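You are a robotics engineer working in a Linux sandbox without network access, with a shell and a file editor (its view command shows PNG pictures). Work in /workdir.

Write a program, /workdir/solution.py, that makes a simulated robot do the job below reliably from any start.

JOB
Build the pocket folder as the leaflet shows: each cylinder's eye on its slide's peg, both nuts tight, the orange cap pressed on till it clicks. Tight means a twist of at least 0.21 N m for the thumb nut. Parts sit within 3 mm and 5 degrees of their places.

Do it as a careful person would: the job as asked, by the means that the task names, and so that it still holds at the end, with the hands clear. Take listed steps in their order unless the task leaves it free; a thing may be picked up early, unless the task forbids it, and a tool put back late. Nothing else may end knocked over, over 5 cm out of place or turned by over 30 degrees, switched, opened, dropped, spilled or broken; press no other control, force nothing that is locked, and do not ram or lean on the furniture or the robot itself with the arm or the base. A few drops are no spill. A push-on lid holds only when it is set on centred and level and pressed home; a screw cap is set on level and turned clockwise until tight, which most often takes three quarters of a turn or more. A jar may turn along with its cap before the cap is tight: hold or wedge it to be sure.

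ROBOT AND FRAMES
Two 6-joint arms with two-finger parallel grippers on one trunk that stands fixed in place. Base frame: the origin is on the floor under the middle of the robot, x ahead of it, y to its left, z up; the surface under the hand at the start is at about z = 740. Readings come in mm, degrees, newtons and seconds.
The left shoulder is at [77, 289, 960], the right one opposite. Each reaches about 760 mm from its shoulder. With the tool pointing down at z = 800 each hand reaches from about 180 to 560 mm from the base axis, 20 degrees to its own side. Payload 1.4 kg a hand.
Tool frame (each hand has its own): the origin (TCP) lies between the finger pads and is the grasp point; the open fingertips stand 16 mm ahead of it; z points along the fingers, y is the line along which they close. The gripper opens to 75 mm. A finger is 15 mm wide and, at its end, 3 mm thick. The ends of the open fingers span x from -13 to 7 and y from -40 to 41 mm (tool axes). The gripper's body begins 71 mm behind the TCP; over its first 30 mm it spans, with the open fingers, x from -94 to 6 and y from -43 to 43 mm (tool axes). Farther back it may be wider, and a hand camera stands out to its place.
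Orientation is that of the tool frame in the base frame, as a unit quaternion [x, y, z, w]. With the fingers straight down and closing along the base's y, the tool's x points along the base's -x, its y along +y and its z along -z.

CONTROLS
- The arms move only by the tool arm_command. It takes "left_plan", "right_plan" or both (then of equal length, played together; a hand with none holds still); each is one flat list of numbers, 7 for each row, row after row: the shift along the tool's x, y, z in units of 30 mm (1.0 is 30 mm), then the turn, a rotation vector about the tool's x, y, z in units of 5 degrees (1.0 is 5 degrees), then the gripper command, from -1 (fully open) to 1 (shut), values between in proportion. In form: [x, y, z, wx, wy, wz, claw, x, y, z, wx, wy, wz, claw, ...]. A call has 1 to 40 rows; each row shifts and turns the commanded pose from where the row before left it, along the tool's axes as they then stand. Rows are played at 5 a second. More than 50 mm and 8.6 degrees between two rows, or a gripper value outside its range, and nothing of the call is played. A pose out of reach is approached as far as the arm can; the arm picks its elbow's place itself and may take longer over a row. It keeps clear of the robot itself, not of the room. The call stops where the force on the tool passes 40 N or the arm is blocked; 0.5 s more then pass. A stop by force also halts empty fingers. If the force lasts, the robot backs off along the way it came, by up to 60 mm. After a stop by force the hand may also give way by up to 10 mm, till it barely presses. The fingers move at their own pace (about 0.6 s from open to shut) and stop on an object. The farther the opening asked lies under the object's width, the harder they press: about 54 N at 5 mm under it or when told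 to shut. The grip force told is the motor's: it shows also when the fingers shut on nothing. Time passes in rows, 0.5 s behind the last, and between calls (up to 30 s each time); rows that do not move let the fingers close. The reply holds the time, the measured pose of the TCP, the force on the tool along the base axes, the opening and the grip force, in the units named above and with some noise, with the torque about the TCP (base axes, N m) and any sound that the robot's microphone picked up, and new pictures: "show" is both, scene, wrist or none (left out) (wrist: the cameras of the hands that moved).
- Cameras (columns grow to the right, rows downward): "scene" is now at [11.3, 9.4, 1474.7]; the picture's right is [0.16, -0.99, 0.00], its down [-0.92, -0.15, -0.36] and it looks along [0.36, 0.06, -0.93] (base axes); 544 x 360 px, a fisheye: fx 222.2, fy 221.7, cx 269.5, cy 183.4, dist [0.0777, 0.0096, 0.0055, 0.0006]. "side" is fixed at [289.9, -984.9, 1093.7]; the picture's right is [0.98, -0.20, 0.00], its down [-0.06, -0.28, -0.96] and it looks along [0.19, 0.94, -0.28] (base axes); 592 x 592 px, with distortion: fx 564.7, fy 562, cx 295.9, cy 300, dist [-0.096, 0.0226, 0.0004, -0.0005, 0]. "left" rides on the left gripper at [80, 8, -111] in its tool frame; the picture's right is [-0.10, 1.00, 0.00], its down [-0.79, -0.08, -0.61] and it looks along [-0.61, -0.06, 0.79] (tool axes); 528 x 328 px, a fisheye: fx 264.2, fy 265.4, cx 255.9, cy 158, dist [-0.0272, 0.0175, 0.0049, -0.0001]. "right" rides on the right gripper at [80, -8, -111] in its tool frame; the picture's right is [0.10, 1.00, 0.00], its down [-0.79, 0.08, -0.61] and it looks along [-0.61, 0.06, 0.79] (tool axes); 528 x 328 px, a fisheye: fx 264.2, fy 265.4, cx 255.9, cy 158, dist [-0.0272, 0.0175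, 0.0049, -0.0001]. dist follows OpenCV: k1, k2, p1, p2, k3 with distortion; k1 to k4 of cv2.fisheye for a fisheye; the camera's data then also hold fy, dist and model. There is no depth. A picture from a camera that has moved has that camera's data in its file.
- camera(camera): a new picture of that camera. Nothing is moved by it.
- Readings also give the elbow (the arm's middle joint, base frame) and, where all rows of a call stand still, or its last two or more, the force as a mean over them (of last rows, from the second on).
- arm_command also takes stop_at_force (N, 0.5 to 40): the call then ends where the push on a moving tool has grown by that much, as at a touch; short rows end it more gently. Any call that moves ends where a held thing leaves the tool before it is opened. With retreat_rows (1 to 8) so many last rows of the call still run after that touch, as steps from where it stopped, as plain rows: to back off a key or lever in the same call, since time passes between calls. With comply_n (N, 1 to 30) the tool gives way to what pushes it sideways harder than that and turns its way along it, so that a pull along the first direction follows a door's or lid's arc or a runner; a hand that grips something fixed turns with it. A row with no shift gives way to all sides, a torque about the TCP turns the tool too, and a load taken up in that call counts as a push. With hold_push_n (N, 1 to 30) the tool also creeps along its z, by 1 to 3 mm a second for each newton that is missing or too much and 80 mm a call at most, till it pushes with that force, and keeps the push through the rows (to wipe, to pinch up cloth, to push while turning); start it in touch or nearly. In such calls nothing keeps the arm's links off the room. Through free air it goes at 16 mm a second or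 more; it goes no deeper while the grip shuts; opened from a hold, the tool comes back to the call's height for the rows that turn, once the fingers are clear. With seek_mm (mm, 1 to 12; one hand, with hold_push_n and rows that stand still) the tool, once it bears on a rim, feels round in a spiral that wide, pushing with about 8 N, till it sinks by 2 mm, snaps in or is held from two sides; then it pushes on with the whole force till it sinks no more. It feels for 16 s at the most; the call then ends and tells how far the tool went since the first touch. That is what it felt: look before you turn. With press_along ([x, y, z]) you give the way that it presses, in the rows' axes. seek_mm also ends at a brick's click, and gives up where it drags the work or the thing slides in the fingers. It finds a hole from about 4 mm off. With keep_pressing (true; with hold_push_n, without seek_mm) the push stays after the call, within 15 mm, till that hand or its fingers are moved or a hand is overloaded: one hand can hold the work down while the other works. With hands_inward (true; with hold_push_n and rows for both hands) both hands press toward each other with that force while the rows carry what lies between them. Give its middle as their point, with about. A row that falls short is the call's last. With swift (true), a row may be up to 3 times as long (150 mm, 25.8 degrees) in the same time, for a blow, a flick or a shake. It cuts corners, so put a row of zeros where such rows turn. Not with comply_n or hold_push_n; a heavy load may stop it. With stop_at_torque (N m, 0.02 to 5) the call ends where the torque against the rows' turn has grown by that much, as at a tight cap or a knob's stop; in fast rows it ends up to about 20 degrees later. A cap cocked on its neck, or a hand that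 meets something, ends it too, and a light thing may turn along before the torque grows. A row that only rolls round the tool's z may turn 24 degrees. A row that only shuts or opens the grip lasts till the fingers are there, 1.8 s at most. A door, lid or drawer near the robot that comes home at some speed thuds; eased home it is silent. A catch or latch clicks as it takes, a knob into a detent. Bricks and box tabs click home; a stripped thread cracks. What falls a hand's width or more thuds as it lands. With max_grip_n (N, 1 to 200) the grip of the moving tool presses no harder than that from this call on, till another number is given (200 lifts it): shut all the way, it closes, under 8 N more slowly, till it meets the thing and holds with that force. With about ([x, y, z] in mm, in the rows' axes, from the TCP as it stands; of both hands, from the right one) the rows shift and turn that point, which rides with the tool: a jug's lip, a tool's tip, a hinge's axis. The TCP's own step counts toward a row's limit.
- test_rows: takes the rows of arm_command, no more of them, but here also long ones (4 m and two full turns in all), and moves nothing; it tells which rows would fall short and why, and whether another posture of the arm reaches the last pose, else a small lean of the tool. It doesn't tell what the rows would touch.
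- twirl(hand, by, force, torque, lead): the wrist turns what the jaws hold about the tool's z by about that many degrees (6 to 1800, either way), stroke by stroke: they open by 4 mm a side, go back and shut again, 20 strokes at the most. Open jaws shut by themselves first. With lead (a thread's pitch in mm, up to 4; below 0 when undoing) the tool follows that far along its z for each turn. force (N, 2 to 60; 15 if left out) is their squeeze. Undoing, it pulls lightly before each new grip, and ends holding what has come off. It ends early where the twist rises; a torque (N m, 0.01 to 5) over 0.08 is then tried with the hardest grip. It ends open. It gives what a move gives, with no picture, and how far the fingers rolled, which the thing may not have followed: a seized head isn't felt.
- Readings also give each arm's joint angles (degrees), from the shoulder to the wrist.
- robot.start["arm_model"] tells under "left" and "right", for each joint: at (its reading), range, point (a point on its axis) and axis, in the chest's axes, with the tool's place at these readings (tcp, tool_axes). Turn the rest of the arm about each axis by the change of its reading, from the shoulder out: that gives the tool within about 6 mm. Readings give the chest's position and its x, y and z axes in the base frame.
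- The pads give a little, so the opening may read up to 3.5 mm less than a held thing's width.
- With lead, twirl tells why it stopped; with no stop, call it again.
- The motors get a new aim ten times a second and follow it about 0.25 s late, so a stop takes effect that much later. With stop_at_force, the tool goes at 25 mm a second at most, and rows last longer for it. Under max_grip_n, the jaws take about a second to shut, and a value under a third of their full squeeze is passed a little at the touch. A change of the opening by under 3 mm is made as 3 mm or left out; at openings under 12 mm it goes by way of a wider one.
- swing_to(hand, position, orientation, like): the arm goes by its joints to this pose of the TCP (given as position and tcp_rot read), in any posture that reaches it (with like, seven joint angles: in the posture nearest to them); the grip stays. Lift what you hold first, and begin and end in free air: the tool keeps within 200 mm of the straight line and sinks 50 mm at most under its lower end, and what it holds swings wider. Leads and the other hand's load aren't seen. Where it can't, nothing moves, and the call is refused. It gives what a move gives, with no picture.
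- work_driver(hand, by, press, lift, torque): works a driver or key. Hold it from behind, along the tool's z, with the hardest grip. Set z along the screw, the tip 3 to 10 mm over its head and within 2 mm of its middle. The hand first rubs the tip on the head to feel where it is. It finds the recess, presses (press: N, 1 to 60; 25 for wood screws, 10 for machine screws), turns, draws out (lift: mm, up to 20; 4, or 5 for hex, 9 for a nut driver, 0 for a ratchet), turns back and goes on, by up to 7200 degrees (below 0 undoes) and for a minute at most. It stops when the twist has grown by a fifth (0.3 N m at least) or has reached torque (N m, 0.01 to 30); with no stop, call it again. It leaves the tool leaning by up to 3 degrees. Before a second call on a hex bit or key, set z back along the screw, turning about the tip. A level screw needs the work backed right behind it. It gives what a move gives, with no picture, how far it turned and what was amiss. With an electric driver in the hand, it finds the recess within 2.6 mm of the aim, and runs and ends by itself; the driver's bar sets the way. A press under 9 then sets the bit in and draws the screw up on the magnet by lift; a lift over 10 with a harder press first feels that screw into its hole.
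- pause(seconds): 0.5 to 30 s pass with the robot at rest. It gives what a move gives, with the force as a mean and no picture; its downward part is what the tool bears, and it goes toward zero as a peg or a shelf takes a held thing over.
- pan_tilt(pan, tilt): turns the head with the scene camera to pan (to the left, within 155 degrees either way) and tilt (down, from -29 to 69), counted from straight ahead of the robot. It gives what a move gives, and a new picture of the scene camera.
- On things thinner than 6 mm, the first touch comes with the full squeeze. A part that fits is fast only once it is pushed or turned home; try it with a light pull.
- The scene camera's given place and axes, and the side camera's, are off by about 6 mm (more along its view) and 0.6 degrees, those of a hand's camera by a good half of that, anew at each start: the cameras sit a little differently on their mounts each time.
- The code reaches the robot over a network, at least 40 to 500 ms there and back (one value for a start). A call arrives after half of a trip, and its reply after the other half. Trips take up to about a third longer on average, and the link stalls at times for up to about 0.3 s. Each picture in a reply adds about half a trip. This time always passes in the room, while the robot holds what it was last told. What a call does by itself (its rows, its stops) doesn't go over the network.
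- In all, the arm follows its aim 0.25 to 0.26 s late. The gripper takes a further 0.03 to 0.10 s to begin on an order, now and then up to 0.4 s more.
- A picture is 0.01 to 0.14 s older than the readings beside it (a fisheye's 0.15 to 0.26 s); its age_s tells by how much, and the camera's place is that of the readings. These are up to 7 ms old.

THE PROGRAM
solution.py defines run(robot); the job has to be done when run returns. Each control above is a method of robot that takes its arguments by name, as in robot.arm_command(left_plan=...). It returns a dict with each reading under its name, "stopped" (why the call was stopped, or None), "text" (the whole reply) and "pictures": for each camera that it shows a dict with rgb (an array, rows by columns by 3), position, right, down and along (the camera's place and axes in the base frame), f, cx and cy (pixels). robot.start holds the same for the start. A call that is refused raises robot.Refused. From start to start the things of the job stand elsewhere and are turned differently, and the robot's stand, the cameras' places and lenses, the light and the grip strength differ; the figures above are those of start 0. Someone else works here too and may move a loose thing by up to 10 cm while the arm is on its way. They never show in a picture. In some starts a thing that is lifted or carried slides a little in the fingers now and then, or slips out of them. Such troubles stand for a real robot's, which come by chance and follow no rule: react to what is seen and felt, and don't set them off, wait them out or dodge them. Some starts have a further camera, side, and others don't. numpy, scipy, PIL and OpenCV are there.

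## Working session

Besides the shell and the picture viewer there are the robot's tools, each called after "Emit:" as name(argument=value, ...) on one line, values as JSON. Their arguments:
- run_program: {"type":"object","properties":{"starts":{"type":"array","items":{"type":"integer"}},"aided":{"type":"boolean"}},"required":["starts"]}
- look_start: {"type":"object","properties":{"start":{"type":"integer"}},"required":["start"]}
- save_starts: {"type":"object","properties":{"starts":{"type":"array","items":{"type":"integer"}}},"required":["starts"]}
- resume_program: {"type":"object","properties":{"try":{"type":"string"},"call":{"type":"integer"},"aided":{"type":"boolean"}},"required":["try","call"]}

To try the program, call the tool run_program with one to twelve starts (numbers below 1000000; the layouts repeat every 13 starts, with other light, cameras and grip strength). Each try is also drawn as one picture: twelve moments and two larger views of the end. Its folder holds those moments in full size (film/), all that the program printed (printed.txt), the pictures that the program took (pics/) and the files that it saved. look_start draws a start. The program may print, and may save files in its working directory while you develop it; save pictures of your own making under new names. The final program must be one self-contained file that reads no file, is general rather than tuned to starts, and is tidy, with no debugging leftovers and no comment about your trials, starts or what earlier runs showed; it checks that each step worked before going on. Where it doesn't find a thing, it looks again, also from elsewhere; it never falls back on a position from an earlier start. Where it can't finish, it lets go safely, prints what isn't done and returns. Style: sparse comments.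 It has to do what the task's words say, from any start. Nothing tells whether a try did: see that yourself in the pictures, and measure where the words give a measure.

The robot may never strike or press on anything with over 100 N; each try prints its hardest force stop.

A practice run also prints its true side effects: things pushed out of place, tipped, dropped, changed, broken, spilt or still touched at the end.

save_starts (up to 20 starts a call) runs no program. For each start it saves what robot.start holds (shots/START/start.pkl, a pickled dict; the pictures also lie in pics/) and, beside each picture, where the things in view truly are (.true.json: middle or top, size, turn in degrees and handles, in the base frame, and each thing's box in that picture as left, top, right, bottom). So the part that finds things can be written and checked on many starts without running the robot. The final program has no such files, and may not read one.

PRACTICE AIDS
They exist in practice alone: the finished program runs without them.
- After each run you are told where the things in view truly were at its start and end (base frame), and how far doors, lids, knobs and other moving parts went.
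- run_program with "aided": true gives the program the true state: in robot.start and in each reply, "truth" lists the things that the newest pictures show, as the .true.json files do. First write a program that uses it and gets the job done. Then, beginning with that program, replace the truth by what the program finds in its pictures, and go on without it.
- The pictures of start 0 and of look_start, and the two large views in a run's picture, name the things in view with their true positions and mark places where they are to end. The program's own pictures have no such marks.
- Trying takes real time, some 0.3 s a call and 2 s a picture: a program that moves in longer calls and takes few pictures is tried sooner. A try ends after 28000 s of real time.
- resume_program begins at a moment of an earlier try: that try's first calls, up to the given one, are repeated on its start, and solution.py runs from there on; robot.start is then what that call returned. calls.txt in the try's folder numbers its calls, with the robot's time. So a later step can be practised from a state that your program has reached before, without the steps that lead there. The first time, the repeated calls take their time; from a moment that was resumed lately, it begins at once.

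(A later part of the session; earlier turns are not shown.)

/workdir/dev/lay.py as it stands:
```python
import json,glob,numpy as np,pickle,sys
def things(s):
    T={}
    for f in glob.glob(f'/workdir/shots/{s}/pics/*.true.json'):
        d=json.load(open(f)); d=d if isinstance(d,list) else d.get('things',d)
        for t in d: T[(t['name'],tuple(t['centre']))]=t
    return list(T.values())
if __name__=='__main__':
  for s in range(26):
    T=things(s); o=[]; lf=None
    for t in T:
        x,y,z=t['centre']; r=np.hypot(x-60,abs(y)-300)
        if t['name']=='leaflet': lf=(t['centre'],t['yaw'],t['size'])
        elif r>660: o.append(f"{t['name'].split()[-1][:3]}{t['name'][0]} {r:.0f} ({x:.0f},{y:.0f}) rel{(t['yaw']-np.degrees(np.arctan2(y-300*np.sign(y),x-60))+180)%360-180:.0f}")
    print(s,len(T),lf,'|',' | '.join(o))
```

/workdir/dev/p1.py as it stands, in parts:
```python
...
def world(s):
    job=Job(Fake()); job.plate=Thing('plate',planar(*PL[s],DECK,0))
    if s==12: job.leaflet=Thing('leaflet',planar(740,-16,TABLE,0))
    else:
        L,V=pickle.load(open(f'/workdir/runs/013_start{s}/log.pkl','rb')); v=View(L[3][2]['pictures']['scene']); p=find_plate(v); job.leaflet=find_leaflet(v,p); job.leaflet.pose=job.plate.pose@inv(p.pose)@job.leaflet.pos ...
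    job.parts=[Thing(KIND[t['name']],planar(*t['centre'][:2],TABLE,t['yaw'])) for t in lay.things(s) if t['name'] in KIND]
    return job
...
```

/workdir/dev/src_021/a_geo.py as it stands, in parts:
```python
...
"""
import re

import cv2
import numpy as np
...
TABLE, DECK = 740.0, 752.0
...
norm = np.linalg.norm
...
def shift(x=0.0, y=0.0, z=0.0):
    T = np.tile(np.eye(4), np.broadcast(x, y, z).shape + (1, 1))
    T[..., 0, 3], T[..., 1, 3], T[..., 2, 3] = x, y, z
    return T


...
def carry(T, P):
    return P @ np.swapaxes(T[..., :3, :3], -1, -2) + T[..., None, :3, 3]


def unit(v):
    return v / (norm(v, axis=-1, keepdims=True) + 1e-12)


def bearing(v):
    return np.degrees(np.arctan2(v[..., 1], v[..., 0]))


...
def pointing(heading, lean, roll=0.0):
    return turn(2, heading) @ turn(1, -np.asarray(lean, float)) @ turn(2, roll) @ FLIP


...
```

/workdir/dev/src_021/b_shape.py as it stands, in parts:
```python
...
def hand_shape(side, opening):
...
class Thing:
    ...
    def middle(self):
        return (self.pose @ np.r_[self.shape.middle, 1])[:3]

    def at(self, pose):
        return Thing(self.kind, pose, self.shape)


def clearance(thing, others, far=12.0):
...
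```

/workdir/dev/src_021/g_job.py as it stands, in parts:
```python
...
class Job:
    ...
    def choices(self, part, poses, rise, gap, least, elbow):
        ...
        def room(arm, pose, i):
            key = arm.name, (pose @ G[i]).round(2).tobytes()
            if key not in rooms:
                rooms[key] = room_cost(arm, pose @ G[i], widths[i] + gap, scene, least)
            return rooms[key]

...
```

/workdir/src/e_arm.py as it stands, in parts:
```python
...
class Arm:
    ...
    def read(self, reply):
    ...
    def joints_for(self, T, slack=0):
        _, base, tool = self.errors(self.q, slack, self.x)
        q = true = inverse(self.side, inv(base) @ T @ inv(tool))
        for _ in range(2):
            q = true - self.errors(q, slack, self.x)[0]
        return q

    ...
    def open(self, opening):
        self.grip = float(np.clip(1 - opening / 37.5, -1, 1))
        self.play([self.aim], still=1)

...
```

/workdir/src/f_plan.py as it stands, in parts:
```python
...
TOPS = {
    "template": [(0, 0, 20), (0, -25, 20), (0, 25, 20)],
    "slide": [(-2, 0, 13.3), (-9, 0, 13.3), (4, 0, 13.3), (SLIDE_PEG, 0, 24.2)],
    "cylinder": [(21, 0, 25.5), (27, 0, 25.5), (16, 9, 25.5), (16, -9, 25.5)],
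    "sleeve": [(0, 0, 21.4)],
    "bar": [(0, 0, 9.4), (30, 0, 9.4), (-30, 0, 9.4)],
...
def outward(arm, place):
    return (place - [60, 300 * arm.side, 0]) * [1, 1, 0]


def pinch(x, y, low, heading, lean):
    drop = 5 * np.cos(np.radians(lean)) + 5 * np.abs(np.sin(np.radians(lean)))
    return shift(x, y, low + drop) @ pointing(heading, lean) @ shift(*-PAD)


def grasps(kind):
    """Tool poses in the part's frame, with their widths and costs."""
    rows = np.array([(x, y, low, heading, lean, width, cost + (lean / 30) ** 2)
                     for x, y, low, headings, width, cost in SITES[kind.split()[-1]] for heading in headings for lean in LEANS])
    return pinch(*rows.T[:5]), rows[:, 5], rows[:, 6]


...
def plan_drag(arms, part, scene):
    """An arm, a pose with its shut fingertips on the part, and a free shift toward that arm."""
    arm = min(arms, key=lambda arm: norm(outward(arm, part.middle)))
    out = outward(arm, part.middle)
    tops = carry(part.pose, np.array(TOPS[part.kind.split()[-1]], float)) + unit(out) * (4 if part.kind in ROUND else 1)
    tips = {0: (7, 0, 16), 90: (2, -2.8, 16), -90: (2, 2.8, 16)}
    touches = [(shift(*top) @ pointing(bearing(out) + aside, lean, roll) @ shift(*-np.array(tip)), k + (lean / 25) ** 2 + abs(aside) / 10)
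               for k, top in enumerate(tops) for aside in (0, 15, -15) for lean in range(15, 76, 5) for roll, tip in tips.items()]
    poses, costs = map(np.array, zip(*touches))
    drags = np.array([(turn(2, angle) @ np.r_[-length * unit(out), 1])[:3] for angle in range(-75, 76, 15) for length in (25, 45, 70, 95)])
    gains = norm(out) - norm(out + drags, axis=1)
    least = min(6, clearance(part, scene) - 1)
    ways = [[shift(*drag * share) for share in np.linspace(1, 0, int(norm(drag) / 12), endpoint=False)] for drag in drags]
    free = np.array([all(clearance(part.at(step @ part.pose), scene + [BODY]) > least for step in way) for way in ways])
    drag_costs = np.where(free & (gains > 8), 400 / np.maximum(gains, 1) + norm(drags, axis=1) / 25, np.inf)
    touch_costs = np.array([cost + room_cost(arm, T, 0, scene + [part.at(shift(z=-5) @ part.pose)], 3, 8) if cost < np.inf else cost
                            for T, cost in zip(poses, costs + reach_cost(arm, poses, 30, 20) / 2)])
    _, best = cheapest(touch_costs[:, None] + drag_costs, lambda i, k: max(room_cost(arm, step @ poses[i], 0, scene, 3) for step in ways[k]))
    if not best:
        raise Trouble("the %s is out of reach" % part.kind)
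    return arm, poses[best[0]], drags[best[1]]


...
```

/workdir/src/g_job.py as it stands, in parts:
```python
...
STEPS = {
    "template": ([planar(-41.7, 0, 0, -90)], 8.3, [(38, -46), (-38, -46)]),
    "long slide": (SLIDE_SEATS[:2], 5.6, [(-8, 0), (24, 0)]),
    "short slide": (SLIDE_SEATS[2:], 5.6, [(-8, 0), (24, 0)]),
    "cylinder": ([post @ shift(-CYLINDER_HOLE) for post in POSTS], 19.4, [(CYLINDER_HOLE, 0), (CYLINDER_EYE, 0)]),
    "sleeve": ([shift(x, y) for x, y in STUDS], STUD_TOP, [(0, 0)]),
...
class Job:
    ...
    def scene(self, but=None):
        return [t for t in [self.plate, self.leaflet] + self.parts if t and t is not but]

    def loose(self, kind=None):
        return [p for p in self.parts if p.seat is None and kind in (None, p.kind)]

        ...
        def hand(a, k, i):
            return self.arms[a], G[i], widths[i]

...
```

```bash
        near = [p for p in self.loose() if p is not arm.held and arm.faces(p)]
        view = self.look(arm, {p: flat_doubt(p, 6, 5) for p in near})
        sure = [p for p in view.shown if p.quality > 0.5 and view.support[p][0] > 0.65]
        for part in near:
            share, weight = view.support[part]
            if part not in sure and share < 0.65 and weight > 20 and view.share(part) > 0.6:
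                part.quality *= 0.5 if share > 0.5 else 0
        known = [t for t in self.scene(self.plate) if t in sure or t not in self.loose() or t is arm.held]
        for new in spot(view, self.plate, known):
            rivals = [p for p in self.parts if clearance(new, [p], 3.0) < 1]
            if all(p.seat is None and p.quality < new.quality for p in rivals):
                dbg(' new', new.kind, new.middle, round(new.quality, 2), [(p.kind, round(p.quality, 2)) for p in rivals])  #D
                self.parts = [p for p in self.parts if p not in rivals] + [new]
        for part in self.loose():
            if part.quality <= 0.2:
                self.forget(part)
        return view

    def find_fixture(self):
        for arm in self.arms:
            arm.swing(home(arm))
        for pan, tilt_down in (0, 58), (0, 48), (20, 55), (-20, 55), (0, 66):
            view = View(self.robot.pan_tilt(pan=pan, tilt=tilt_down)["pictures"]["scene"])
            self.plate = find_plate(view)
            self.leaflet = self.plate and find_leaflet(view, self.plate)
            if self.leaflet:
                return
        if not self.plate:
            raise Trouble("the base plate was not found")

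    def missing(self, kinds):
        return [kind for kind in kinds if sum(p.quality > 0.35 for p in self.loose(kind)) < len(self.todo[kind])]

    def survey(self, views, turn_by=0, wanted=None):
        """Scans the table with each hand's camera; with kinds wanted, only till none of them is missing."""
        for arm in sorted(self.arms, key=lambda arm: arm is not self.busy):
            for azimuth, *rest in views:
                if wanted and not self.missing(wanted):
                    return
                T = polar(arm, azimuth + turn_by, *rest)
                if hand_room(arm, T, 75, self.scene()) >= 12:
                    self.go(arm, T, 75)
                    self.scan(arm)

    def look_at(self, place, turn_by):
        """Scans a place from above."""
        arm = min(self.arms, key=lambda arm: norm(outward(arm, place)) - 100 * (arm is self.busy))
        out = outward(arm, place)
        poses = np.array([shift(*(place - unit(out) * short)[:2], TABLE + 100) @ pointing(bearing(out) + turn_by, lean)
                          for short in range(30, 240, 30) for lean in (0, 10, 20, 30)])
        costs = reach_cost(arm, poses, 0) + tilt(poses @ FLIP) / 10 + norm(poses[:, :3, 3] - place, axis=1) / 30
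        _, best = cheapest(costs, lambda i: room_cost(arm, poses[i], 75, self.scene(), 12))
        if best:
            self.go(arm, poses[best], 75)
            self.scan(arm)

    def search(self, kind):
        """Looks for a part where one was last seen, and then all over the table."""
        place = self.last_seen.pop(kind, None)
        for turn_by in (0, 60, -60) if place is not None else ():
            if self.missing([kind]):
                self.look_at(place, turn_by)
        if not self.loose(kind):
            self.survey(SURVEY + FAR_SURVEY, np.random.uniform(-10, 10), [kind])
        if not self.loose(kind):
            raise Trouble("no %s was found" % kind)

    # ------------------------------------------------------------ moving

    def go(self, arm, T, opening=None):
        """Takes the hand through free air to a pose, after sending the other arm home."""
        if self.busy not in (None, arm):
            self.go(self.busy, home(self.busy))
        self.busy = arm
        if not arm.synced:
            arm.swing(arm.place_of(arm.raised(arm.q, 15), 0))
        via = route(arm, T, self.scene(arm.held), opening)
        if opening is not None and opening > arm.opening + 2:
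            arm.move(T, via)
            arm.open(opening)
        else:
            arm.grip = arm.grip if opening is None else 1 - opening / 37.5
            arm.move(T, via)

    def choices(self, part, poses, rise, gap, least, elbow):
        """For each arm, the cost of each grasp at each of the part's poses, and a test for room round the hand."""
        G, widths, costs = grasps(part.kind)
        scene, rooms = self.scene(part), {}

        def room(arm, pose, i):
            key = arm.name, (pose @ G[i]).round(2).tobytes()
            if key not in rooms:
                rooms[key] = room_cost(arm, pose @ G[i], widths[i] + gap, scene + [part.at(pose)], least)
            return rooms[key]

        strains = np.array([reach_cost(arm, poses[:, None] @ G, rise, elbow) for arm in self.arms])
        return costs / 2 + strains, lambda a, k, i: room(self.arms[a], poses[k], i)

    def plan(self, part, goals):
        """Cost, arm, grasp, width and goal of the best carry to one of the goals, else to a free spot to grasp anew from."""
        G, widths, _ = grasps(part.kind)
        picks, pick_room = self.choices(part, part.pose[None], 30, 14, 3, 28)
        places, place_room = self.choices(part, goals, STEPS[part.kind][1] + 10, 8, 1.5, 38)
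        change = np.array([0.0 if arm is self.busy else 0.3 for arm in self.arms])[:, None, None]

        def hand(a, k, i):
            return self.arms[a], G[i], widths[i]

        cost, best = cheapest(picks + places + change, lambda a, k, i: pick_room(a, 0, i) + place_room(a, k, i))
        options = [(cost, hand(*best), goals[best[1]], True)] if best else []
        if cost > 15:
            (pick_cost, first), (place_cost, last) = cheapest(picks, pick_room), cheapest(places, place_room)
            if first and last:
                cost, goal = free_spot(part, self.scene(part), [hand(*first), hand(*last)])
                if goal is None:
                    cost, goal = free_spot(part.at(shift(330, 0, TABLE)), self.scene(part), [hand(*first)])
                options.append((pick_cost + place_cost + cost + 6, hand(*first), goal, False))
        return min(options + [(np.inf, None, None, False)], key=lambda option: option[0])

    def drag_nearer(self, part):
        """Draws a part that no grasp reaches toward the robot under the shut fingertips."""
        arm, T, drag = plan_drag(self.arms, part, self.scene(part))
        dbg('DRAG', part.kind, part.middle, arm.name, tilt(T @ FLIP).round(), arm.joints_for(T).round(), drag)  #D
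        planned, touch = part.pose, inv(part.pose) @ T
        self.go(arm, shift(z=35) @ T, 0)
        if not self.still_there(arm, part, planned):
            return
        for attempt in range(4):
            arm.poise(part.pose @ touch, 12, PAD[None], 1.0)
            if part not in self.look(arm, {part: flat_doubt(part, 2.5, 3)}).shown:
                return arm.rise(25)
            dbg(' over', round(arm.landing_miss(part.pose @ touch, PAD[None]), 1), untwist(inv(part.pose @ touch) @ arm.pose), truth(arm.reply, part.kind))  #D
            if arm.landing_miss(part.pose @ touch, PAD[None]) < 1.8:
                break
        force = 2.5 + 1.5 * WEIGHT[part.kind]
        arm.dip((arm.pose - part.pose @ touch)[2, 3] + 1)
        arm.press(force)
        self.look(arm, {part: flat_doubt(part, 2.5, 3)})  #D
        dbg(' pressed', untwist(inv(part.pose @ touch) @ arm.pose), arm.reply[arm.name + '_contact_force'], truth(arm.reply, part.kind))  #D
        arm.play(arm.aims(arm.line(arm.pose, shift(*drag) @ arm.pose), force), 0.5)
        part.pose = shift(*drag) @ part.pose
        self.look(arm)  #D
        dbg(' dragged', untwist(inv(part.pose @ touch) @ arm.pose), arm.reply[arm.name + '_contact_force'], truth(arm.reply, part.kind))  #D
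        arm.rise(40)
        self.scan(arm)

    def still_there(self, arm, part, planned):
        """Tells whether a close look finds the part about where it was planned for."""
        if part not in self.scan(arm).shown:
            part.quality *= 0.6
            return False
        return part in self.parts and np.abs(untwist(inv(planned) @ part.pose)).max() < 14

    def pick(self, arm, part, grasp, width):
        """Takes the part up; False if it is no longer where it was seen."""
        scene = self.scene()
        opening = next((width + gap for gap in (26, 20) if hand_room(arm, part.pose @ grasp, width + gap, scene) > 6), width + 14)
        self.go(arm, shift(z=45) @ part.pose @ grasp, opening)
        if not self.still_there(arm, part, part.pose) or hand_room(arm, part.pose @ grasp, opening, self.scene(part), (0, 15)) < 1.5:
            return False
        for attempt in range(4):
            arm.hover(shift(z=22) @ part.pose @ grasp)
            arm.glide(shift(z=1) @ part.pose @ grasp)
            if part not in self.look(arm, {part: flat_doubt(part, 2.5, 3)}).shown:
                arm.rise(45)
                return False
            miss = untwist(inv(part.pose @ grasp) @ arm.pose)
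            height = (arm.pose - part.pose @ grasp)[2, 3]
            dbg(' down', miss, height)  #D
            if np.abs(miss[:2]).max() < 3.5 + attempt and height > -2 - attempt:
                if height > 1.5:
                    arm.dip(height - 0.5)
                break
            arm.rise(25)
        arm.shut()
        part.pose = shift(*arm.pose[:3, 1] * (inv(arm.pose) @ part.pose @ grasp)[1, 3] * [-1, -1, 0]) @ part.pose
        self.look(arm, {part: flat_doubt(part, 2, 2)})
        dbg(' shut', arm.opening, untwist(inv(part.pose @ grasp) @ arm.pose))  #D
        if abs(arm.opening - width + 1.5) > 3.5:
            arm.let_go(opening)
            return False
        arm.held, arm.hold, arm.width = part, inv(arm.pose) @ part.pose, width
        arm.rise(30)
        return True

    def check_hold(self, arm):
        """Finds the part between the fingers, where it may have slid."""
        if arm.opening > arm.width - 6:
            for scale in 0.5, 3, 9:
                before = arm.hold
                view = self.look(arm, {arm.held: arm.slip_doubt(scale)})
                if arm.held in view.shown and np.abs(untwist(inv(before) @ arm.hold)).max() < 2 * scale:
                    return
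        raise Trouble("the %s slipped in the fingers" % arm.held.kind)

    def release(self, arm):
        part = arm.held
        part.pose, arm.held = arm.pose @ arm.hold, None
        scene = self.scene(part)
        arm.let_go(next((arm.width + gap for gap in (22, 15) if hand_room(arm, arm.pose, arm.width + gap, scene, (0, 15)) > 3), arm.width + 9))

    def put_down(self, arm, pose):
        part = arm.held
        self.go(arm, shift(z=35) @ pose @ inv(arm.hold))
        self.look(arm, {part: arm.slip_doubt(4)})
        arm.hover(shift(z=15) @ pose @ inv(arm.hold))
        arm.glide(shift(z=-6) @ pose @ inv(arm.hold))
        self.release(arm)
        part.pose = planar(*part.pose[:2, 3], pose[2, 3], bearing(part.pose[:3, 0]))

    def recover(self):
        """Leaves the working hand empty and in free air after something went wrong."""
        arm = self.busy
        part = arm.held
        if part and arm.opening > arm.width - 6:
            arm.relax()
            arm.rise(max(DECK + 55 - (arm.pose @ arm.hold)[2, 3], 5))
            part.pose = arm.pose @ arm.hold
            _, pose = free_spot(part, self.scene(part), [(arm, inv(arm.hold), arm.width)])
            if pose is None:
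                raise Trouble("there is no place to put the %s down" % part.kind)
            return self.put_down(arm, pose)
        if part:
            part.pose, arm.held = arm.pose @ arm.hold, None
            self.forget(part)
        arm.let_go(arm.opening + (12 if arm.grip == 1 else 0))

    # ------------------------------------------------------------ fitting

    def line_up(self, arm, pose, pins):
        """Hovers with the held part about to land on the pose, as a picture confirms."""
        for attempt in range(5):
            arm.poise(pose @ inv(arm.hold), 9, carry(arm.hold, pins), 0.45)
            self.check_hold(arm)
            dbg(' lined', round(arm.landing_miss(pose @ inv(arm.hold), carry(arm.hold, pins)), 2), untwist(inv(pose) @ arm.held.pose))  #D
            if arm.landing_miss(pose @ inv(arm.hold), carry(arm.hold, pins)) < 0.7 + 0.1 * attempt:
                return

    def insert(self, arm, seat):
        """Lowers the held part over its pins, and aims anew while it stands on them."""
        part = arm.held
        _, entry, pins = STEPS[part.kind]
        pins = np.c_[pins, np.zeros(len(pins))]
        rest, sliding = THREAD if part.kind == "nut" else 0, "slide" in part.kind

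        def misses():
            return carry(arm.pose @ arm.hold, pins) - carry(seat, pins)

        def height():
            return misses()[:, 2].mean()

        self.go(arm, shift(z=entry + 28) @ seat @ inv(arm.hold))
        arm.arrive(arm.reachable(shift(z=entry + 16) @ seat @ inv(arm.hold)), 0.9)
        self.check_hold(arm)
        offsets = list(SEARCH)
        for attempt in range(len(SEARCH)):
            if hand_room(arm, seat @ inv(arm.hold), arm.width + 4, self.scene(part)) < 0.1:
                raise Trouble("the %s sits badly in the fingers" % part.kind)
            self.line_up(arm, shift(*offsets[0], entry) @ seat, pins)
            if not arm.dip(height() - entry + 4):
                dbg(' stands', untwist(inv(seat) @ arm.pose @ arm.hold))  #D
                arm.press(5)
            for shake in 1, 2, 3, None:
                last = entry + 1
                while rest + 1 < height() < last - 3:
                    last = height()
                    dbg(' down', untwist(inv(seat) @ arm.pose @ arm.hold))  #D
                    arm.glide(shift(z=max(last - 12, rest - 2)) @ seat @ inv(arm.hold))
                arm.press(5)
                self.check_hold(arm)
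                dbg(' touch', np.round(offsets[0], 1), untwist(inv(seat) @ part.pose), arm.reply[arm.name + '_contact_force'])  #D
                entered = misses()[:, 2].max() < entry - 3 and norm(misses()[:, :2], axis=1).max() < 2
                if sliding or not shake or not entered or misses()[:, 2].max() < rest + 2.5:
                    break
                arm.wiggle(3, 2 + shake)
            if misses()[:, 2].max() < rest + 3.2 and norm(misses()[:, :2], axis=1).max() < 3:
                if not sliding or abs(misses().mean(0) @ seat[:3, 0]) < 0.8 + 0.1 * attempt:
                    return
            else:
                del offsets[0]
            arm.relax()
            arm.rise(entry + 8 - height())
        raise Trouble("the %s would not go on" % part.kind)

    def snap_on(self, arm):
        """Presses the held cap home; tells whether it clicked."""
        for force in range(9, 34, 4):
            arm.press(force)
            dbg(' press', force, arm.reply[arm.name + '_contact_force'])  #D
            if arm.clicked:
                break
        for share in 0.5, 0.1:
            arm.press(force * share)
        return arm.clicked

    # ------------------------------------------------------------ nuts

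    def plan_stroke(self, nut):
        """The arm and the tool poses, in the nut's frame, of a long and easy clockwise stroke."""
        options = []
        for arm in self.arms:
            out = bearing(outward(arm, nut.middle)) - bearing(nut.pose[:3, 0])
            for lean in range(15, 46, 5):
                for half in range(32, 89, 8):
                    stroke = pinch(0, 0, 4, out + np.arange(half, -half - 1, -8), lean)
                    options.append((arm, stroke, 320 / half + (lean / 20) ** 2 + reach_cost(arm, nut.pose @ stroke, 0, 36).max() / 2))

        def room(i):
            return max(room_cost(options[i][0], T, NUT_OPENING, self.scene(nut), 1) for T in nut.pose @ options[i][1][::2]) / 4

        _, best = cheapest(np.array([cost for *_, cost in options]), room)
        if not best:
            raise Trouble("a nut cannot be turned where it is")
        dbg('STROKE', options[best[0]][0].name, len(options[best[0]][1]) * 8 - 8, tilt(options[best[0]][1][0] @ FLIP))  #D
        return options[best[0]][:2]

    def nut_height(self, arm, nut):
        self.look(arm, {nut: sigmas(0, 0, 2, 0, 0, 0)})
        return (nut.pose - nut.seat)[2, 3]

    def straddle(self, arm, nut, grasp):
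        self.go(arm, shift(z=30) @ nut.pose @ grasp, NUT_OPENING)
        self.nut_height(arm, nut)
        for attempt in range(4):
            arm.hover(shift(z=18) @ nut.pose @ grasp)
            arm.glide(nut.pose @ grasp)
            self.nut_height(arm, nut)
            dbg(' straddle', untwist(inv(nut.pose @ grasp) @ arm.pose))  #D
            if norm((arm.pose - nut.pose @ grasp)[:3, 3]) < 3 + attempt / 2:
                return
            arm.rise(20)
        raise Trouble("the fingers would not settle round a nut")

    def run_down(self, arm, nut, stroke):
        """Turns the nut with a light grip, stroke by stroke, till it resists; returns the twist read in free strokes."""
        trim, heights, twists = np.zeros(6), [], [0.1]
        while len(heights) < 8 or heights[-1] < heights[-8] - 0.5:
            path = arm.reachable(nut.pose @ stroke)
            arm.grip = 1.0
            try:
                arm.play([arm.aim] + arm.aims(path[1:], 2), 1.4, max_grip_n=20, stop_at_torque=0.2)
            except Trouble:
                dbg(' stopped', arm.reply[arm.name + '_ft_torque'], truth(arm.reply, 'nut'))  #D
                break
            twists.append(arm.torque[2])
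            dbg(' turned', arm.reply[arm.name + '_ft_torque'], arm.opening, untwist(inv(nut.pose @ stroke[-1]) @ arm.pose).round(1), truth(arm.reply, 'nut'))  #D
            if not heights:
                self.look(arm)
            arm.grip = 1 - NUT_OPENING / 37.5
            back = np.array(arm.aims(path[-2::-1])) + trim * np.linspace(0, 1, len(path) - 1)[:, None]
            arm.play([arm.aim] + list(back), 1.4)
            trim += 0.6 * np.clip(path[0] - arm.q, -1, 1)
            heights.append(self.nut_height(arm, nut))
            dbg(' back', round(heights[-1], 1), untwist(inv(nut.pose @ stroke[0]) @ arm.pose).round(1))  #D
            if norm((arm.pose - nut.pose @ stroke[0])[:3, 3]) > 5.5:
                arm.rise(20)
                self.straddle(arm, nut, stroke[0])
        return np.clip(np.median(twists), 0.05, 0.25)

    def twist_tight(self, arm, nut, friction):
        """Turns the nut on in small steps with a firm grip; returns the twist that it bore."""
        arm.relax()
        arm.shut()
        start, twists, borne = arm.pose, [0.0], 0.0
        for angle in np.arange(2, 45, 1.5):
            arm.play([arm.idle(arm.joints_for(nut.pose @ turn(2, -angle) @ inv(nut.pose) @ start, arm.slack))], still=2)
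            dbg(' twist', angle, arm.torque, (arm.aim - arm.q).round(1), truth(arm.reply, 'nut'))  #D
            twists.append(arm.torque[2] - friction)
            borne = max(borne, min(twists[-2:]))
            if borne > 0.37:
                break
        return borne if abs(arm.opening - 26.5) < 3 else 0.0

    def tighten(self, nut):
        nut.pose = shift(z=np.clip((nut.pose - nut.seat)[2, 3], 0, THREAD + 1)) @ nut.seat
        arm, stroke = self.plan_stroke(nut)
        self.straddle(arm, nut, stroke[0])
        friction = self.run_down(arm, nut, stroke)
        arm.let_go(NUT_OPENING)
        if self.nut_height(arm, nut) < 1.5:
            self.straddle(arm, nut, stroke[len(stroke) // 2 - 3])
            borne = self.twist_tight(arm, nut, friction)
            arm.let_go(NUT_OPENING)
            if self.nut_height(arm, nut) < 1.5 and borne > 0.3:
                print("Nut tight at about %.2f N m." % borne)
                return
        raise Trouble("a nut is not yet tight")

    # ------------------------------------------------------------ the steps

    def seat_for(self, kind, seat):
        """The seat in the base frame; a cylinder's is shared out between its post and the peg of its slide."""
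        seat = self.plate.pose @ seat
        if kind == "cylinder":
            pegs = [carry(inv(seat) @ p.pose, np.array([[SLIDE_PEG, 0, 0]]))[0] for p in self.parts if "slide" in p.kind]
            x, y, _ = np.clip(min((peg - [CYLINDER_EYE, 0, 0] for peg in pegs), key=norm), -1.2, 1.2)
            seat = seat @ planar(CYLINDER_HOLE + x / 3, 0, 0, np.degrees(y / (CYLINDER_EYE - CYLINDER_HOLE))) @ shift(-CYLINDER_HOLE)
        return seat

    def advance(self, kind):
        """Brings a part of the kind a step nearer to a free seat, or onto it."""
        seats = self.todo[kind]
        if not self.loose(kind) or self.missing([kind]) and kind in self.last_seen:
            self.search(kind)
        goals = np.vstack([variants(kind, self.seat_for(kind, seat)) for seat in seats])
        plans = [self.plan(part, goals) + (part,) for part in sorted(self.loose(kind), key=lambda p: -p.quality)[:len(seats)]]
        cost, hand, goal, direct, part = min(plans, key=lambda plan: plan[0])
        if not hand:
            return self.drag_nearer(part)
        arm, grasp, width = hand
        dbg('PLAN', kind, part.middle, round(cost, 1), arm.name, direct, tilt(grasp @ FLIP).round(), width, arm.joints_for(part.pose @ grasp).round(), arm.joints_for(goal @ grasp).round())  #D
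        if not self.pick(arm, part, grasp, width):
            return
        if not direct:
            return self.put_down(arm, goal)
        arm.clicked = False
        self.insert(arm, goal)
        clicked = kind != "cap" or self.snap_on(arm)
        self.release(arm)
        part.pose = shift(z=THREAD if kind == "nut" else 0) @ goal
        expected = part.pose
        shown = any(part in self.look(arm, {part: sigmas(k, k, k, k, k, 0 if kind in ROUND else k)}).shown for k in (1.5, 4))
        miss = untwist(inv(expected) @ part.pose)
        dbg('SEATED', kind, shown, clicked, miss, truth(arm.reply, kind))  #D
        if not shown:
            self.forget(part)
        if not (shown and clicked and norm(miss[:3]) < 2.8 and norm(miss[3:]) < 4.5):
            raise Trouble("the %s is not home" % kind)
        part.seat = goal
        del seats[int(np.argmin([norm((self.plate.pose @ seat - goal)[:3, 3]) for seat in seats]))]
        return True

    def persist(self, step, *arguments):
        """Repeats a step till it is done, and recovers from what goes wrong in it."""
        failures = 0
        for attempt in range(25):
            try:
                if step(*arguments):
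                    return
            except Trouble as trouble:
                print("Trying again: %s." % trouble)
                failures += 1
                self.recover()
                if failures > 6:
                    raise
        raise Trouble("a step made no headway")

    def build(self):
        self.find_fixture()
        self.survey(SURVEY)
        self.survey(FAR_SURVEY + SURVEY, 8, list(STEPS))
        self.carry_on()

    def carry_on(self):
        for kind, seats in self.todo.items():
            while seats:
                checkpoint(self, 'before', kind=kind)  #D
                if kind == STOP[0]: return  #D
                self.persist(self.advance, kind)
            for nut in [p for p in self.parts if p.kind == kind == "nut" and p.seat is not None]:
                checkpoint(self, 'tighten', kind=kind)  #D
                self.persist(lambda: self.tighten(nut) or True)
        self.go(self.busy, home(self.busy))


E
python3 - <<'E'
p='src/e_arm.py'; s=open(p).read()
s=s.replace('''        self.opening = reply[self.name + "_grip_width"]
''','''        self.opening, self.torque = reply[self.name + "_grip_width"], reply[self.name + "_ft_torque"]
        self.clicked |= bool(re.search(r"heard:.*(snap|click)", reply.get("text", "")))
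''')
s=s.replace('''self.q, self.grip, self.mount, self.held, self.synced = None, -1.0, None, None, False''','''self.q, self.grip, self.mount, self.held, self.synced, self.clicked = None, -1.0, None, None, False, False''')
s=s.replace('''    def relax(self):''','''    def wiggle(self, force, size):
        """Bears down while the wrist strains to each side in turn."""
        phase = np.linspace(0, 4 * np.pi, 13)
        sway = np.c_[np.zeros((13, 3)), np.sin(phase), np.cos(phase), np.sin(1.5 * phase) / 2] * size
        aim = self.idle(self.q, force) + self.BAND * [0, 1, 0.6, 0, 0, 0]
        self.play(list(aim + sway) + [aim])

    def relax(self):''')
s=s.replace('''        self.read(self.robot.swing_to(hand=self.name, position=goal[:3, 3].tolist(), like=np.insert(aim, 2, 0).tolist(),
                                      orientation=Rotation.from_matrix(goal[:3, :3]).as_quat().tolist()))
''','''        self.call("swing_to", hand=self.name, position=goal[:3, 3].tolist(), like=np.insert(aim, 2, 0).tolist(),
                  orientation=Rotation.from_matrix(goal[:3, :3]).as_quat().tolist())
''')
s=s.replace('''        self.read(getattr(self.robot, control)(**options))
        return self.reply
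''','''        try:
            self.read(getattr(self.robot, control)(**options))
        except self.robot.Refused as refusal:
            raise Trouble("the %s arm refused a move (%s)" % (self.name, refusal))
        return self.reply
''')
open(p,'w').write(s)
p='dev/p1.py'; s=open(p).read()
s=s[:s.index("if __name__")]+'''if __name__=='__main__':
 for s in map(int,sys.argv[1:]):
    job=world(s); t0=time.time(); out=[]
    for kind,seats in job.todo.items():
        n=0
        while seats and n<20:
            n+=1
            goals=np.vstack([variants(kind,job.plate.pose@seat) for seat in seats])
            plans=[job.plan(p,goals)+(p,) for p in job.loose(kind)]
            if not plans: out.append('MISSING'); break
            cost,hand,goal,direct,part=min(plans,key=lambda p:p[0])
            if not hand:
                r=np.hypot(part.middle[0]-60,abs(part.middle[1])-300)
                try:
                    arm,T,d=plan_drag(job.arms,part,job.scene(part)); q=arm.joints_for(T); out.append(f'[{kind[:3]} r{r:.0f} lean{tilt(T@FLIP):.0f} q3={q[2]:.0f} q6={q[5]:.0f} d{norm(d):.0f}]'); part.pose=shift(*d)@part.pose
                except Trouble: out.append(f'[{kind[:3]} FAIL {r:.0f}]'); seats.pop(); job.parts.remove(part)
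                continue
            arm,G,w=hand
            out.append(f'{kind[:3]}{"" if direct else "*"}{"X" if w==39.7 else ""}{arm.name[0]}{tilt(G@FLIP):.0f}:{cost:.0f}'); part.pose=goal; job.busy=arm
            if direct: part.seat=goal; del seats[int(np.argmin([norm((job.plate.pose@seat-goal)[:3,3]) for seat in seats]))]
    print(s,f'{time.time()-t0:.0f}s',*out,flush=True)
'''
s=s.replace("planar(720,0,TABLE,0)","planar(740,-16,TABLE,0)")
open(p,'w').write(s)
E
cd dev; (python3 p1.py 0 1 2 3 4 5 6 > /tmp/a.txt 2>&1 &) ; python3 p1.py 7 8 9 10 11 12 > /tmp/b.txt 2>&1; sleep 20; cat /tmp/a.txt /tmp/b.txt
```

```text
0 67s teml25:4 lonl45:5 lon*l55:12 lon*l15:9 lonl10:3 shor35:8 sho*l30:11 sho*l25:10 sho*l25:10 sho*l25:10 sho*l25:10 sho*l25:10 sho*l25:10 sho*l25:10 sho*l25:10 sho*l25:10 sho*l25:10 sho*l25:10 sho*l25:10 sho*l25:10 sho*l25:10 sho*l25:10 sho*l25:10 sho*l25:10 sho*l25:10 cyll0:2 cylr5:2 cylr50:6 cyl*r30:14 cylr50:7 sler20:2 sler40:4 barr45:4 nutr20:2 nutr40:3 capr0:2
1 72s teml0:3 lonl15:4 [lon r671 lean50 q3=52 q6=0 d95] lonl45:5 shol15:4 sho*l15:10 shol20:4 cyll0:2 cylr0:2 cyl*l0:9 cyll25:2 cyl*r15:10 cyll30:3 slel0:2 slel20:2 barr50:5 nutr50:5 nutr55:9 capr0:2
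2 56s temr35:4 lonl15:4 lon*l0:10 lonr10:3 shol50:6 sho*l15:11 shor25:4 cylr5:2 cylr20:2 cylr30:3 cyl*r55:16 cylr35:4 sler20:2 sler20:2 barr10:2 nutr0:2 nutr30:3 capr20:2
3 57s teml30:4 lonl15:4 lonl50:9 shol50:6 sho*l0:10 sho*l0:10 sho*l0:10 sho*l0:10 sho*l0:10 sho*l0:10 sho*l0:10 sho*l0:10 sho*l0:10 sho*l0:10 sho*l0:10 sho*l0:10 sho*l0:10 sho*l0:10 sho*l0:10 sho*l0:10 sho*l0:10 sho*l0:10 sho*l0:10 cyll0:2 cylr5:2 cyl*r20:11 cylr50:6 cyl*Xr35:16 cylr50:6 sler20:2 [sle FAIL 718] barr15:6 nutr20:2 nutr40:4 capr45:4
4 67s teml10:3 lonl10:3 lon*l40:12 lonl20:6 sho*l0:10 sho*l0:10 sho*l0:10 sho*l0:10 sho*l0:10 sho*l0:10 sho*l0:10 sho*l0:10 sho*l0:10 sho*l0:10 sho*l0:10 sho*l0:10 sho*l0:10 sho*l0:10 sho*l0:10 sho*l0:10 sho*l0:10 sho*l0:10 sho*l0:10 sho*l0:10 cyll0:2 cylr10:3 cyl*l0:10 cyll45:4 cyl*r40:12 cyll45:5 sler30:3 sler55:6 bar*r0:10 barl40:4 nutr30:3 [nut FAIL 735] capr30:3
7 74s tem*l30:11 teml20:3 lonl5:3 lonl35:7 sho*l5:10 sho*l0:10 sho*l0:10 sho*l0:10 sho*l0:10 sho*l0:10 sho*l0:10 sho*l0:10 sho*l0:10 sho*l0:10 sho*l0:10 sho*l0:10 sho*l0:10 sho*l0:10 sho*l0:10 sho*l0:10 sho*l0:10 sho*l0:10 sho*l0:10 sho*l0:10 cyll0:2 cylr5:2 cylXr50:12 cyl*r55:14 cyll50:6 slel30:3 MISSING barr50:5 nutr25:2 nutr55:13 capr25:3
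8 75s teml15:3 lonl25:4 [lon r570 lean15 q3=54 q6=85 d70] lonl30:5 sho*l0:10 shor30:4 sho*l0:10 sho*l0:10 sho*l0:10 sho*l0:10 sho*l0:10 sho*l0:10 sho*l0:10 sho*l0:10 sho*l0:10 sho*l0:10 sho*l0:10 sho*l0:10 sho*l0:10 sho*l0:10 sho*l0:10 sho*l0:10 sho*l0:10 sho*l0:10 cylr0:2 cyll45:5 cylXr45:11 cyl*r55:12 cyll50:6 sler0:2 sler35:3 barr15:5 nutr5:2 nutr35:3 capr0:2
9 84s tem*l0:11 temr5:4 lonl0:3 [lon r678 lean50 q3=47 q6=-0 d95] [lon r597 lean20 q3=50 q6=-86 d70] [lon r538 lean15 q3=71 q6=85 d70] lonl35:4 sho*l5:11 shor25:4 sho*l50:15 sho*l20:10 sho*l20:10 sho*l20:10 sho*l20:10 sho*l20:10 sho*l20:10 sho*l20:10 sho*l20:10 sho*l20:10 sho*l20:10 sho*l20:10 sho*l20:10 sho*l20:10 sho*l20:10 sho*l20:10 sho*l20:10 sho*l20:10 cyll0:2 cylr0:2 cylr35:4 cyl*Xr35:14 cylr45:4 sler0:2 sler30:3 barr30:5 nutr0:2 nutr40:4 capr45:5
10 47s teml25:4 lonl5:4 lon*l55:14 lonr5:5 shor40:5 sho*l0:11 shol45:5 cylr0:2 cyll10:3 cyl*r0:11 cylr50:6 cyl*r35:14 cylr50:7 sler20:2 sler40:4 barr45:4 nutr20:2 [nut FAIL 729] [cap FAIL 719]
11 56s temr10:4 lonl15:4 lon*l15:11 lonr10:4 [sho r718 lean60 q3=54 q6=0 d95] sho*l45:13 shor30:4 [sho r586 lean20 q3=57 q6=-85 d95] sho*l10:11 shor30:4 cylr0:2 cyll5:2 cylr40:4 cylr45:4 sler5:2 sler30:3 barr15:3 nutr0:2 nutr35:3 capr20:2
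12 50s temr15:5 lonl45:6 [lon r692 lean55 q3=48 q6=-0 d95] [lon r597 lean20 q3=49 q6=85 d95] lonl15:3 sho*l0:11 shol45:6 [sho r594 lean20 q3=53 q6=85 d95] shol50:6 cyll0:2 cylr0:2 cylr50:6 cyl*r25:13 cylr50:7 sler25:3 [sle FAIL 727] barr45:4 nutr20:2 nutr40:4 capr10:2
```

```bash
cd /workdir && python3 - <<'E'
p='src/g_job.py'; s=open(p).read()
s=s.replace("widths[i] + gap, scene + [part.at(pose)], least)","widths[i] + gap, scene, least)")
s=s.replace('''        scene = self.scene()
        opening = next''','''        scene = self.scene(part)
        opening = next''')
open(p,'w').write(s)
p='src/f_plan.py'; s=open(p).read()
s=s.replace('''def grasps(kind):''','''@cache
def grasps(kind):''')
s=s.replace('''    return pinch(*rows.T[:5]), rows[:, 5], rows[:, 6]
''','''    part = [Thing(kind, np.eye(4))]
    rows = rows[[all(clearance(Thing("hand", pinch(*row[:5]), hand_shape(1.0, row[5] + gap)), part, 4.0) > 2 for gap in (14, 26)) for row in rows]]
    return pinch(*rows.T[:5]), rows[:, 5], rows[:, 6]
''')
open(p,'w').write(s)
p='src/a_geo.py'; s=open(p).read()
s=s.replace("import re\n","import re\nfrom functools import cache\n")
open(p,'w').write(s)
E
cat > dev/p4.py <<'E'
from p1 import *
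for k in STEPS:
    t0=time.time(); G,w,c=grasps(k); print(k,len(G),round(time.time()-t0,1),{x:(w==x).sum() for x in set(w)})
job=world(10); arm=job.arms[1]
for part in job.loose():
    out=outward(arm,part.middle)
    if norm(out)>710 and part.middle[1]<0:
        top=carry(part.pose,np.array(TOPS[part.kind],float))[0]+unit(out)*4
        for roll,tip in {0: (7, 0, 16), 90: (2, -2.8, 16), -90: (2, 2.8, 16)}.items():
            for lean in range(50,76,5):
                T=shift(*top)@pointing(bearing(out),lean,roll)@shift(*-np.array(tip)); hand=Thing('hand',T,hand_shape(-1,0))
                print(part.kind,roll,lean,arm.joints_for(T).round(),'floor',(carry(T,hand.shape.cloud)[:,2].min()-TABLE).round(1),'self',round(clearance(hand,[part.at(shift(z=-5)@part.pose)]),1),[(t.kind,round(clearance(hand,[t]),1)) for t in job.scene(part) if clearance(hand,[t])<12])
E
cd dev; python3 p4.py
```

```text
template 90 0.1 {np.float64(15.0): np.int64(90)}
long slide 88 0.1 {np.float64(42.3): np.int64(28), np.float64(21.5): np.int64(60)}
short slide 88 0.0 {np.float64(42.3): np.int64(28), np.float64(21.5): np.int64(60)}
cylinder 202 0.2 {np.float64(29.6): np.int64(180), np.float64(39.7): np.int64(22)}
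sleeve 1080 0.5 {np.float64(18.0): np.int64(1080)}
bar 148 0.1 {np.float64(23.8): np.int64(148)}
nut 1080 0.4 {np.float64(27.2): np.int64(1080)}
cap 1080 0.5 {np.float64(19.6): np.int64(1080)}
nut 0 50 [  5.  90. -50.  89.  90.  -0.] floor 14.8 self 5.0 [('cylinder', np.float64(2.6))]
nut 0 55 [  5.  92. -17.  51.  90.  -0.] floor 14.3 self 5.0 [('cylinder', np.float64(-6.8))]
nut 0 60 [ 5. 94. 11. 15. 90.  0.] floor -0.4 self 5.0 [('cylinder', np.float64(-6.1))]
nut 0 65 [ 5. 84. 38. -7. 90. -0.] floor -15.0 self 5.0 [('cylinder', np.float64(-7.9))]
nut 0 70 [  5.  82.  47. -19.  90.   0.] floor -29.4 self 5.0 [('cylinder', np.float64(-10.2))]
nut 0 75 [  5.  82.  53. -29.  90.   0.] floor -43.4 self 5.0 [('cylinder', np.float64(-11.8))]
nut 90 50 [ 10.  95.  10.  26.  93. -87.] floor 10.5 self 0.7 [('cylinder', np.float64(9.1))]
nut 90 55 [ 10.  86.  36.   3.  94. -87.] floor 10.2 self 0.4 [('cylinder', np.float64(6.2))]
nut 90 60 [ 10.  84.  44.  -9.  94. -88.] floor 9.9 self 0.2 [('plate', np.float64(7.8)), ('cylinder', np.float64(-0.0))]
nut 90 65 [ 10.  84.  49. -19.  94. -88.] floor 7.9 self -0.1 [('plate', np.float64(0.2)), ('cylinder', np.float64(-0.3))]
nut 90 70 [ 10.  86.  52. -27.  94. -88.] floor -0.2 self -0.3 [('plate', np.float64(-5.7)), ('cylinder', np.float64(0.0))]
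nut 90 75 [ 10.  88.  52. -35.  95. -89.] floor -8.3 self -0.4 [('plate', np.float64(-4.8)), ('cylinder', np.float64(1.6))]
nut -90 50 [ 1. 95. 10. 26. 87. 87.] floor 10.5 self 0.7 [('cylinder', np.float64(6.9))]
nut -90 55 [ 1. 86. 36.  3. 86. 87.] floor 10.2 self 0.4 [('cylinder', np.float64(1.6))]
nut -90 60 [ 1. 84. 44. -9. 86. 88.] floor 9.9 self 0.2 [('cylinder', np.float64(-3.4))]
nut -90 65 [  1.  84.  49. -19.  86.  88.] floor 7.9 self -0.1 [('cylinder', np.float64(-7.5))]
nut -90 70 [  1.  86.  52. -27.  86.  88.] floor -0.2 self -0.3 [('cylinder', np.float64(-9.4))]
nut -90 75 [  0.  88.  52. -35.  85.  89.] floor -8.3 self -0.4 [('plate', np.float64(10.6)), ('cylinder', np.float64(-11.1))]
cap 0 50 [  0.  89. -31.  71.  90.  -0.] floor 22.0 self 5.0 []
cap 0 55 [ 0. 91.  2. 32. 90. -0.] floor 21.5 self 5.0 []
cap 0 60 [ 0. 82. 35.  2. 90. -0.] floor 6.8 self 5.0 []
cap 0 65 [  0.  79.  47. -11.  90.   0.] floor -7.8 self 5.0 []
cap 0 70 [  0.  77.  55. -22.  90.  -0.] floor -22.1 self 5.0 []
cap 0 75 [  0.  78.  59. -32.  90.  -0.] floor -36.2 self 4.7 []
cap 90 50 [  5.  84.  34.  12.  93. -87.] floor 17.7 self 0.7 []
cap 90 55 [  5.  81.  46.  -1.  94. -87.] floor 17.4 self 0.4 [('cylinder', np.float64(7.2))]
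cap 90 60 [  5.  80.  53. -12.  94. -88.] floor 17.2 self 0.2 [('plate', np.float64(11.3)), ('cylinder', np.float64(-0.7))]
cap 90 65 [  5.  80.  57. -22.  94. -88.] floor 15.1 self -0.1 [('plate', np.float64(7.2)), ('cylinder', np.float64(-5.7))]
cap 90 70 [  5.  82.  59. -31.  94. -88.] floor 7.0 self -0.3 [('plate', np.float64(6.8)), ('cylinder', np.float64(-8.7))]
cap 90 75 [  5.  84.  59. -38.  95. -89.] floor -1.0 self -0.4 [('plate', np.float64(6.8)), ('cylinder', np.float64(-12.4))]
cap -90 50 [-4. 84. 34. 12. 87. 87.] floor 17.7 self 0.7 []
cap -90 55 [-4. 81. 46. -1. 86. 87.] floor 17.4 self 0.4 []
cap -90 60 [ -4.  80.  53. -12.  86.  88.] floor 17.2 self 0.2 []
cap -90 65 [ -4.  80.  57. -22.  86.  88.] floor 15.1 self -0.1 []
cap -90 70 [ -4.  82.  59. -31.  86.  88.] floor 7.0 self -0.3 []
cap -90 75 [ -4.  84.  59. -38.  85.  89.] floor -1.0 self -0.4 []
```

```bash
cd /workdir && sed -i 's/tips = {0: (7, 0, 16), 90: (2, -2.8, 16), -90: (2, 2.8, 16)}/tips = {0: (7, 0, 16), 90: (2, 2.8, 16), -90: (2, -2.8, 16)}/' src/f_plan.py && cd dev && (python3 p1.py 0 1 2 3 4 5 6 > /tmp/a.txt 2>&1 &) ; python3 p1.py 7 8 9 10 11 12 > /tmp/b.txt 2>&1; sleep 30; cat /tmp/a.txt /tmp/b.txt
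```

```text
0 40s teml25:2 lonl45:3 lon*l55:10 lonl10:1 shor35:8 sho*l30:10 shol40:3 cyll0:1 cylr5:1 cylr50:5 cyl*r30:13 cylr50:6 sler20:2 sler40:3 barr45:4 nutr20:2 nutr40:3 capr0:1
1 47s teml0:1 lonl0:2 lon*l55:15 lonl0:1 shol10:1 shol15:3 cyll0:1 cylr5:1 cyl*l5:8 cyll25:2 cyl*r15:9 cyll30:3 slel15:1 slel20:2 barr50:5 nutr50:4 nutr55:8 capr0:1
2 39s temr35:3 lonl15:2 lon*l0:8 lonr0:1 shol45:4 sho*l15:9 shor15:2 cylr5:1 cylr20:2 cylr30:2 cyl*r55:15 cylr35:4 sler20:2 sler20:2 barr10:2 nutr0:1 nutr30:2 capr20:2
3 32s teml30:2 lonl10:2 lonl50:9 shol40:3 sho*l0:9 shor40:3 cylr0:1 cylr50:4 cyl*r20:11 cylr50:5 cyl*Xr35:14 cylr50:5 sler20:2 [sle r718 lean55 q3=44 q6=87 d95] sler40:3 barr15:5 nutr20:2 nutr40:3 capr45:3
4 36s teml10:2 lonl10:1 lon*l40:11 lonr20:2 shol30:3 sho*l55:17 shol30:4 cyll0:1 cylr10:2 cyl*l0:9 cyll45:3 cyl*r40:11 cyll45:4 sler30:3 slel50:4 bar*r0:10 barl15:3 nutr30:3 [nut r735 lean60 q3=37 q6=88 d95] nutr55:6 capr30:2
5 49s teml5:3 lonl5:1 [lon r718 lean55 q3=47 q6=87 d70] lon*l55:17 lonr15:2 shol30:3 sho*l30:12 shor45:4 cylr10:1 cyll45:4 cyl*r50:11 cyll0:1 [cyl FAIL 742] slel5:1 sler50:4 bar*r0:10 barl15:3 nutl5:1 nutl30:2 capr45:4
7 27s tem*l30:10 teml20:2 lonl10:1 lonl35:3 shol40:3 shor40:4 cyll0:1 cylr5:2 cylXr50:12 cyl*r55:13 cyll50:6 slel30:2 MISSING barr50:5 nutr25:2 nutr55:12 capr25:3
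8 42s teml15:2 lonl30:2 lon*l25:10 lonr0:1 sho*l0:9 shor30:2 sho*l0:8 shol30:2 cylr0:1 cyll45:4 cylXr40:10 cyl*r55:12 cyll50:5 sler0:1 sler35:2 barr15:4 nutr0:1 nutr35:3 capr0:1
9 42s tem*l0:10 temr5:3 lonl0:1 lonl50:6 shol30:2 sho*l30:10 shor30:2 cylr0:1 cyll0:1 cylXr35:9 cyl*r0:9 cylr45:3 sler0:1 slel5:2 barr30:5 nutr0:1 nutr40:3 capr45:4
10 41s teml25:3 lonl10:1 lon*l55:13 lonr5:2 shol40:3 sho*l5:9 shor40:3 cylr0:1 cyll10:2 cyl*r0:11 cylr50:5 cyl*r35:13 cylr50:7 sler20:2 slel20:2 barr45:4 nutr20:2 [nut r729 lean60 q3=43 q6=88 d95] nutr45:3 [cap r719 lean55 q3=44 q6=87 d95] capr40:3
11 39s temr10:2 lonl15:2 lonl55:6 shol45:3 [sho r718 lean50 q3=42 q6=99 d95] sho*l40:11 shor30:2 cylr0:1 cyll5:1 cylr40:3 cylr45:3 sler5:1 sler30:2 barr15:2 nutr5:1 nutr35:3 capr20:2
12 41s temr20:4 lonl45:4 lon*l55:13 lonl10:1 shol40:3 [sho r594 lean25 q3=62 q6=85 d95] shol45:5 cyll0:1 cylr0:1 cylr50:6 cyl*r25:12 cylr50:6 sler25:2 [sle r727 lean60 q3=45 q6=88 d95] sler45:3 barr45:4 nutr20:2 nutr40:3 capr10:1
```

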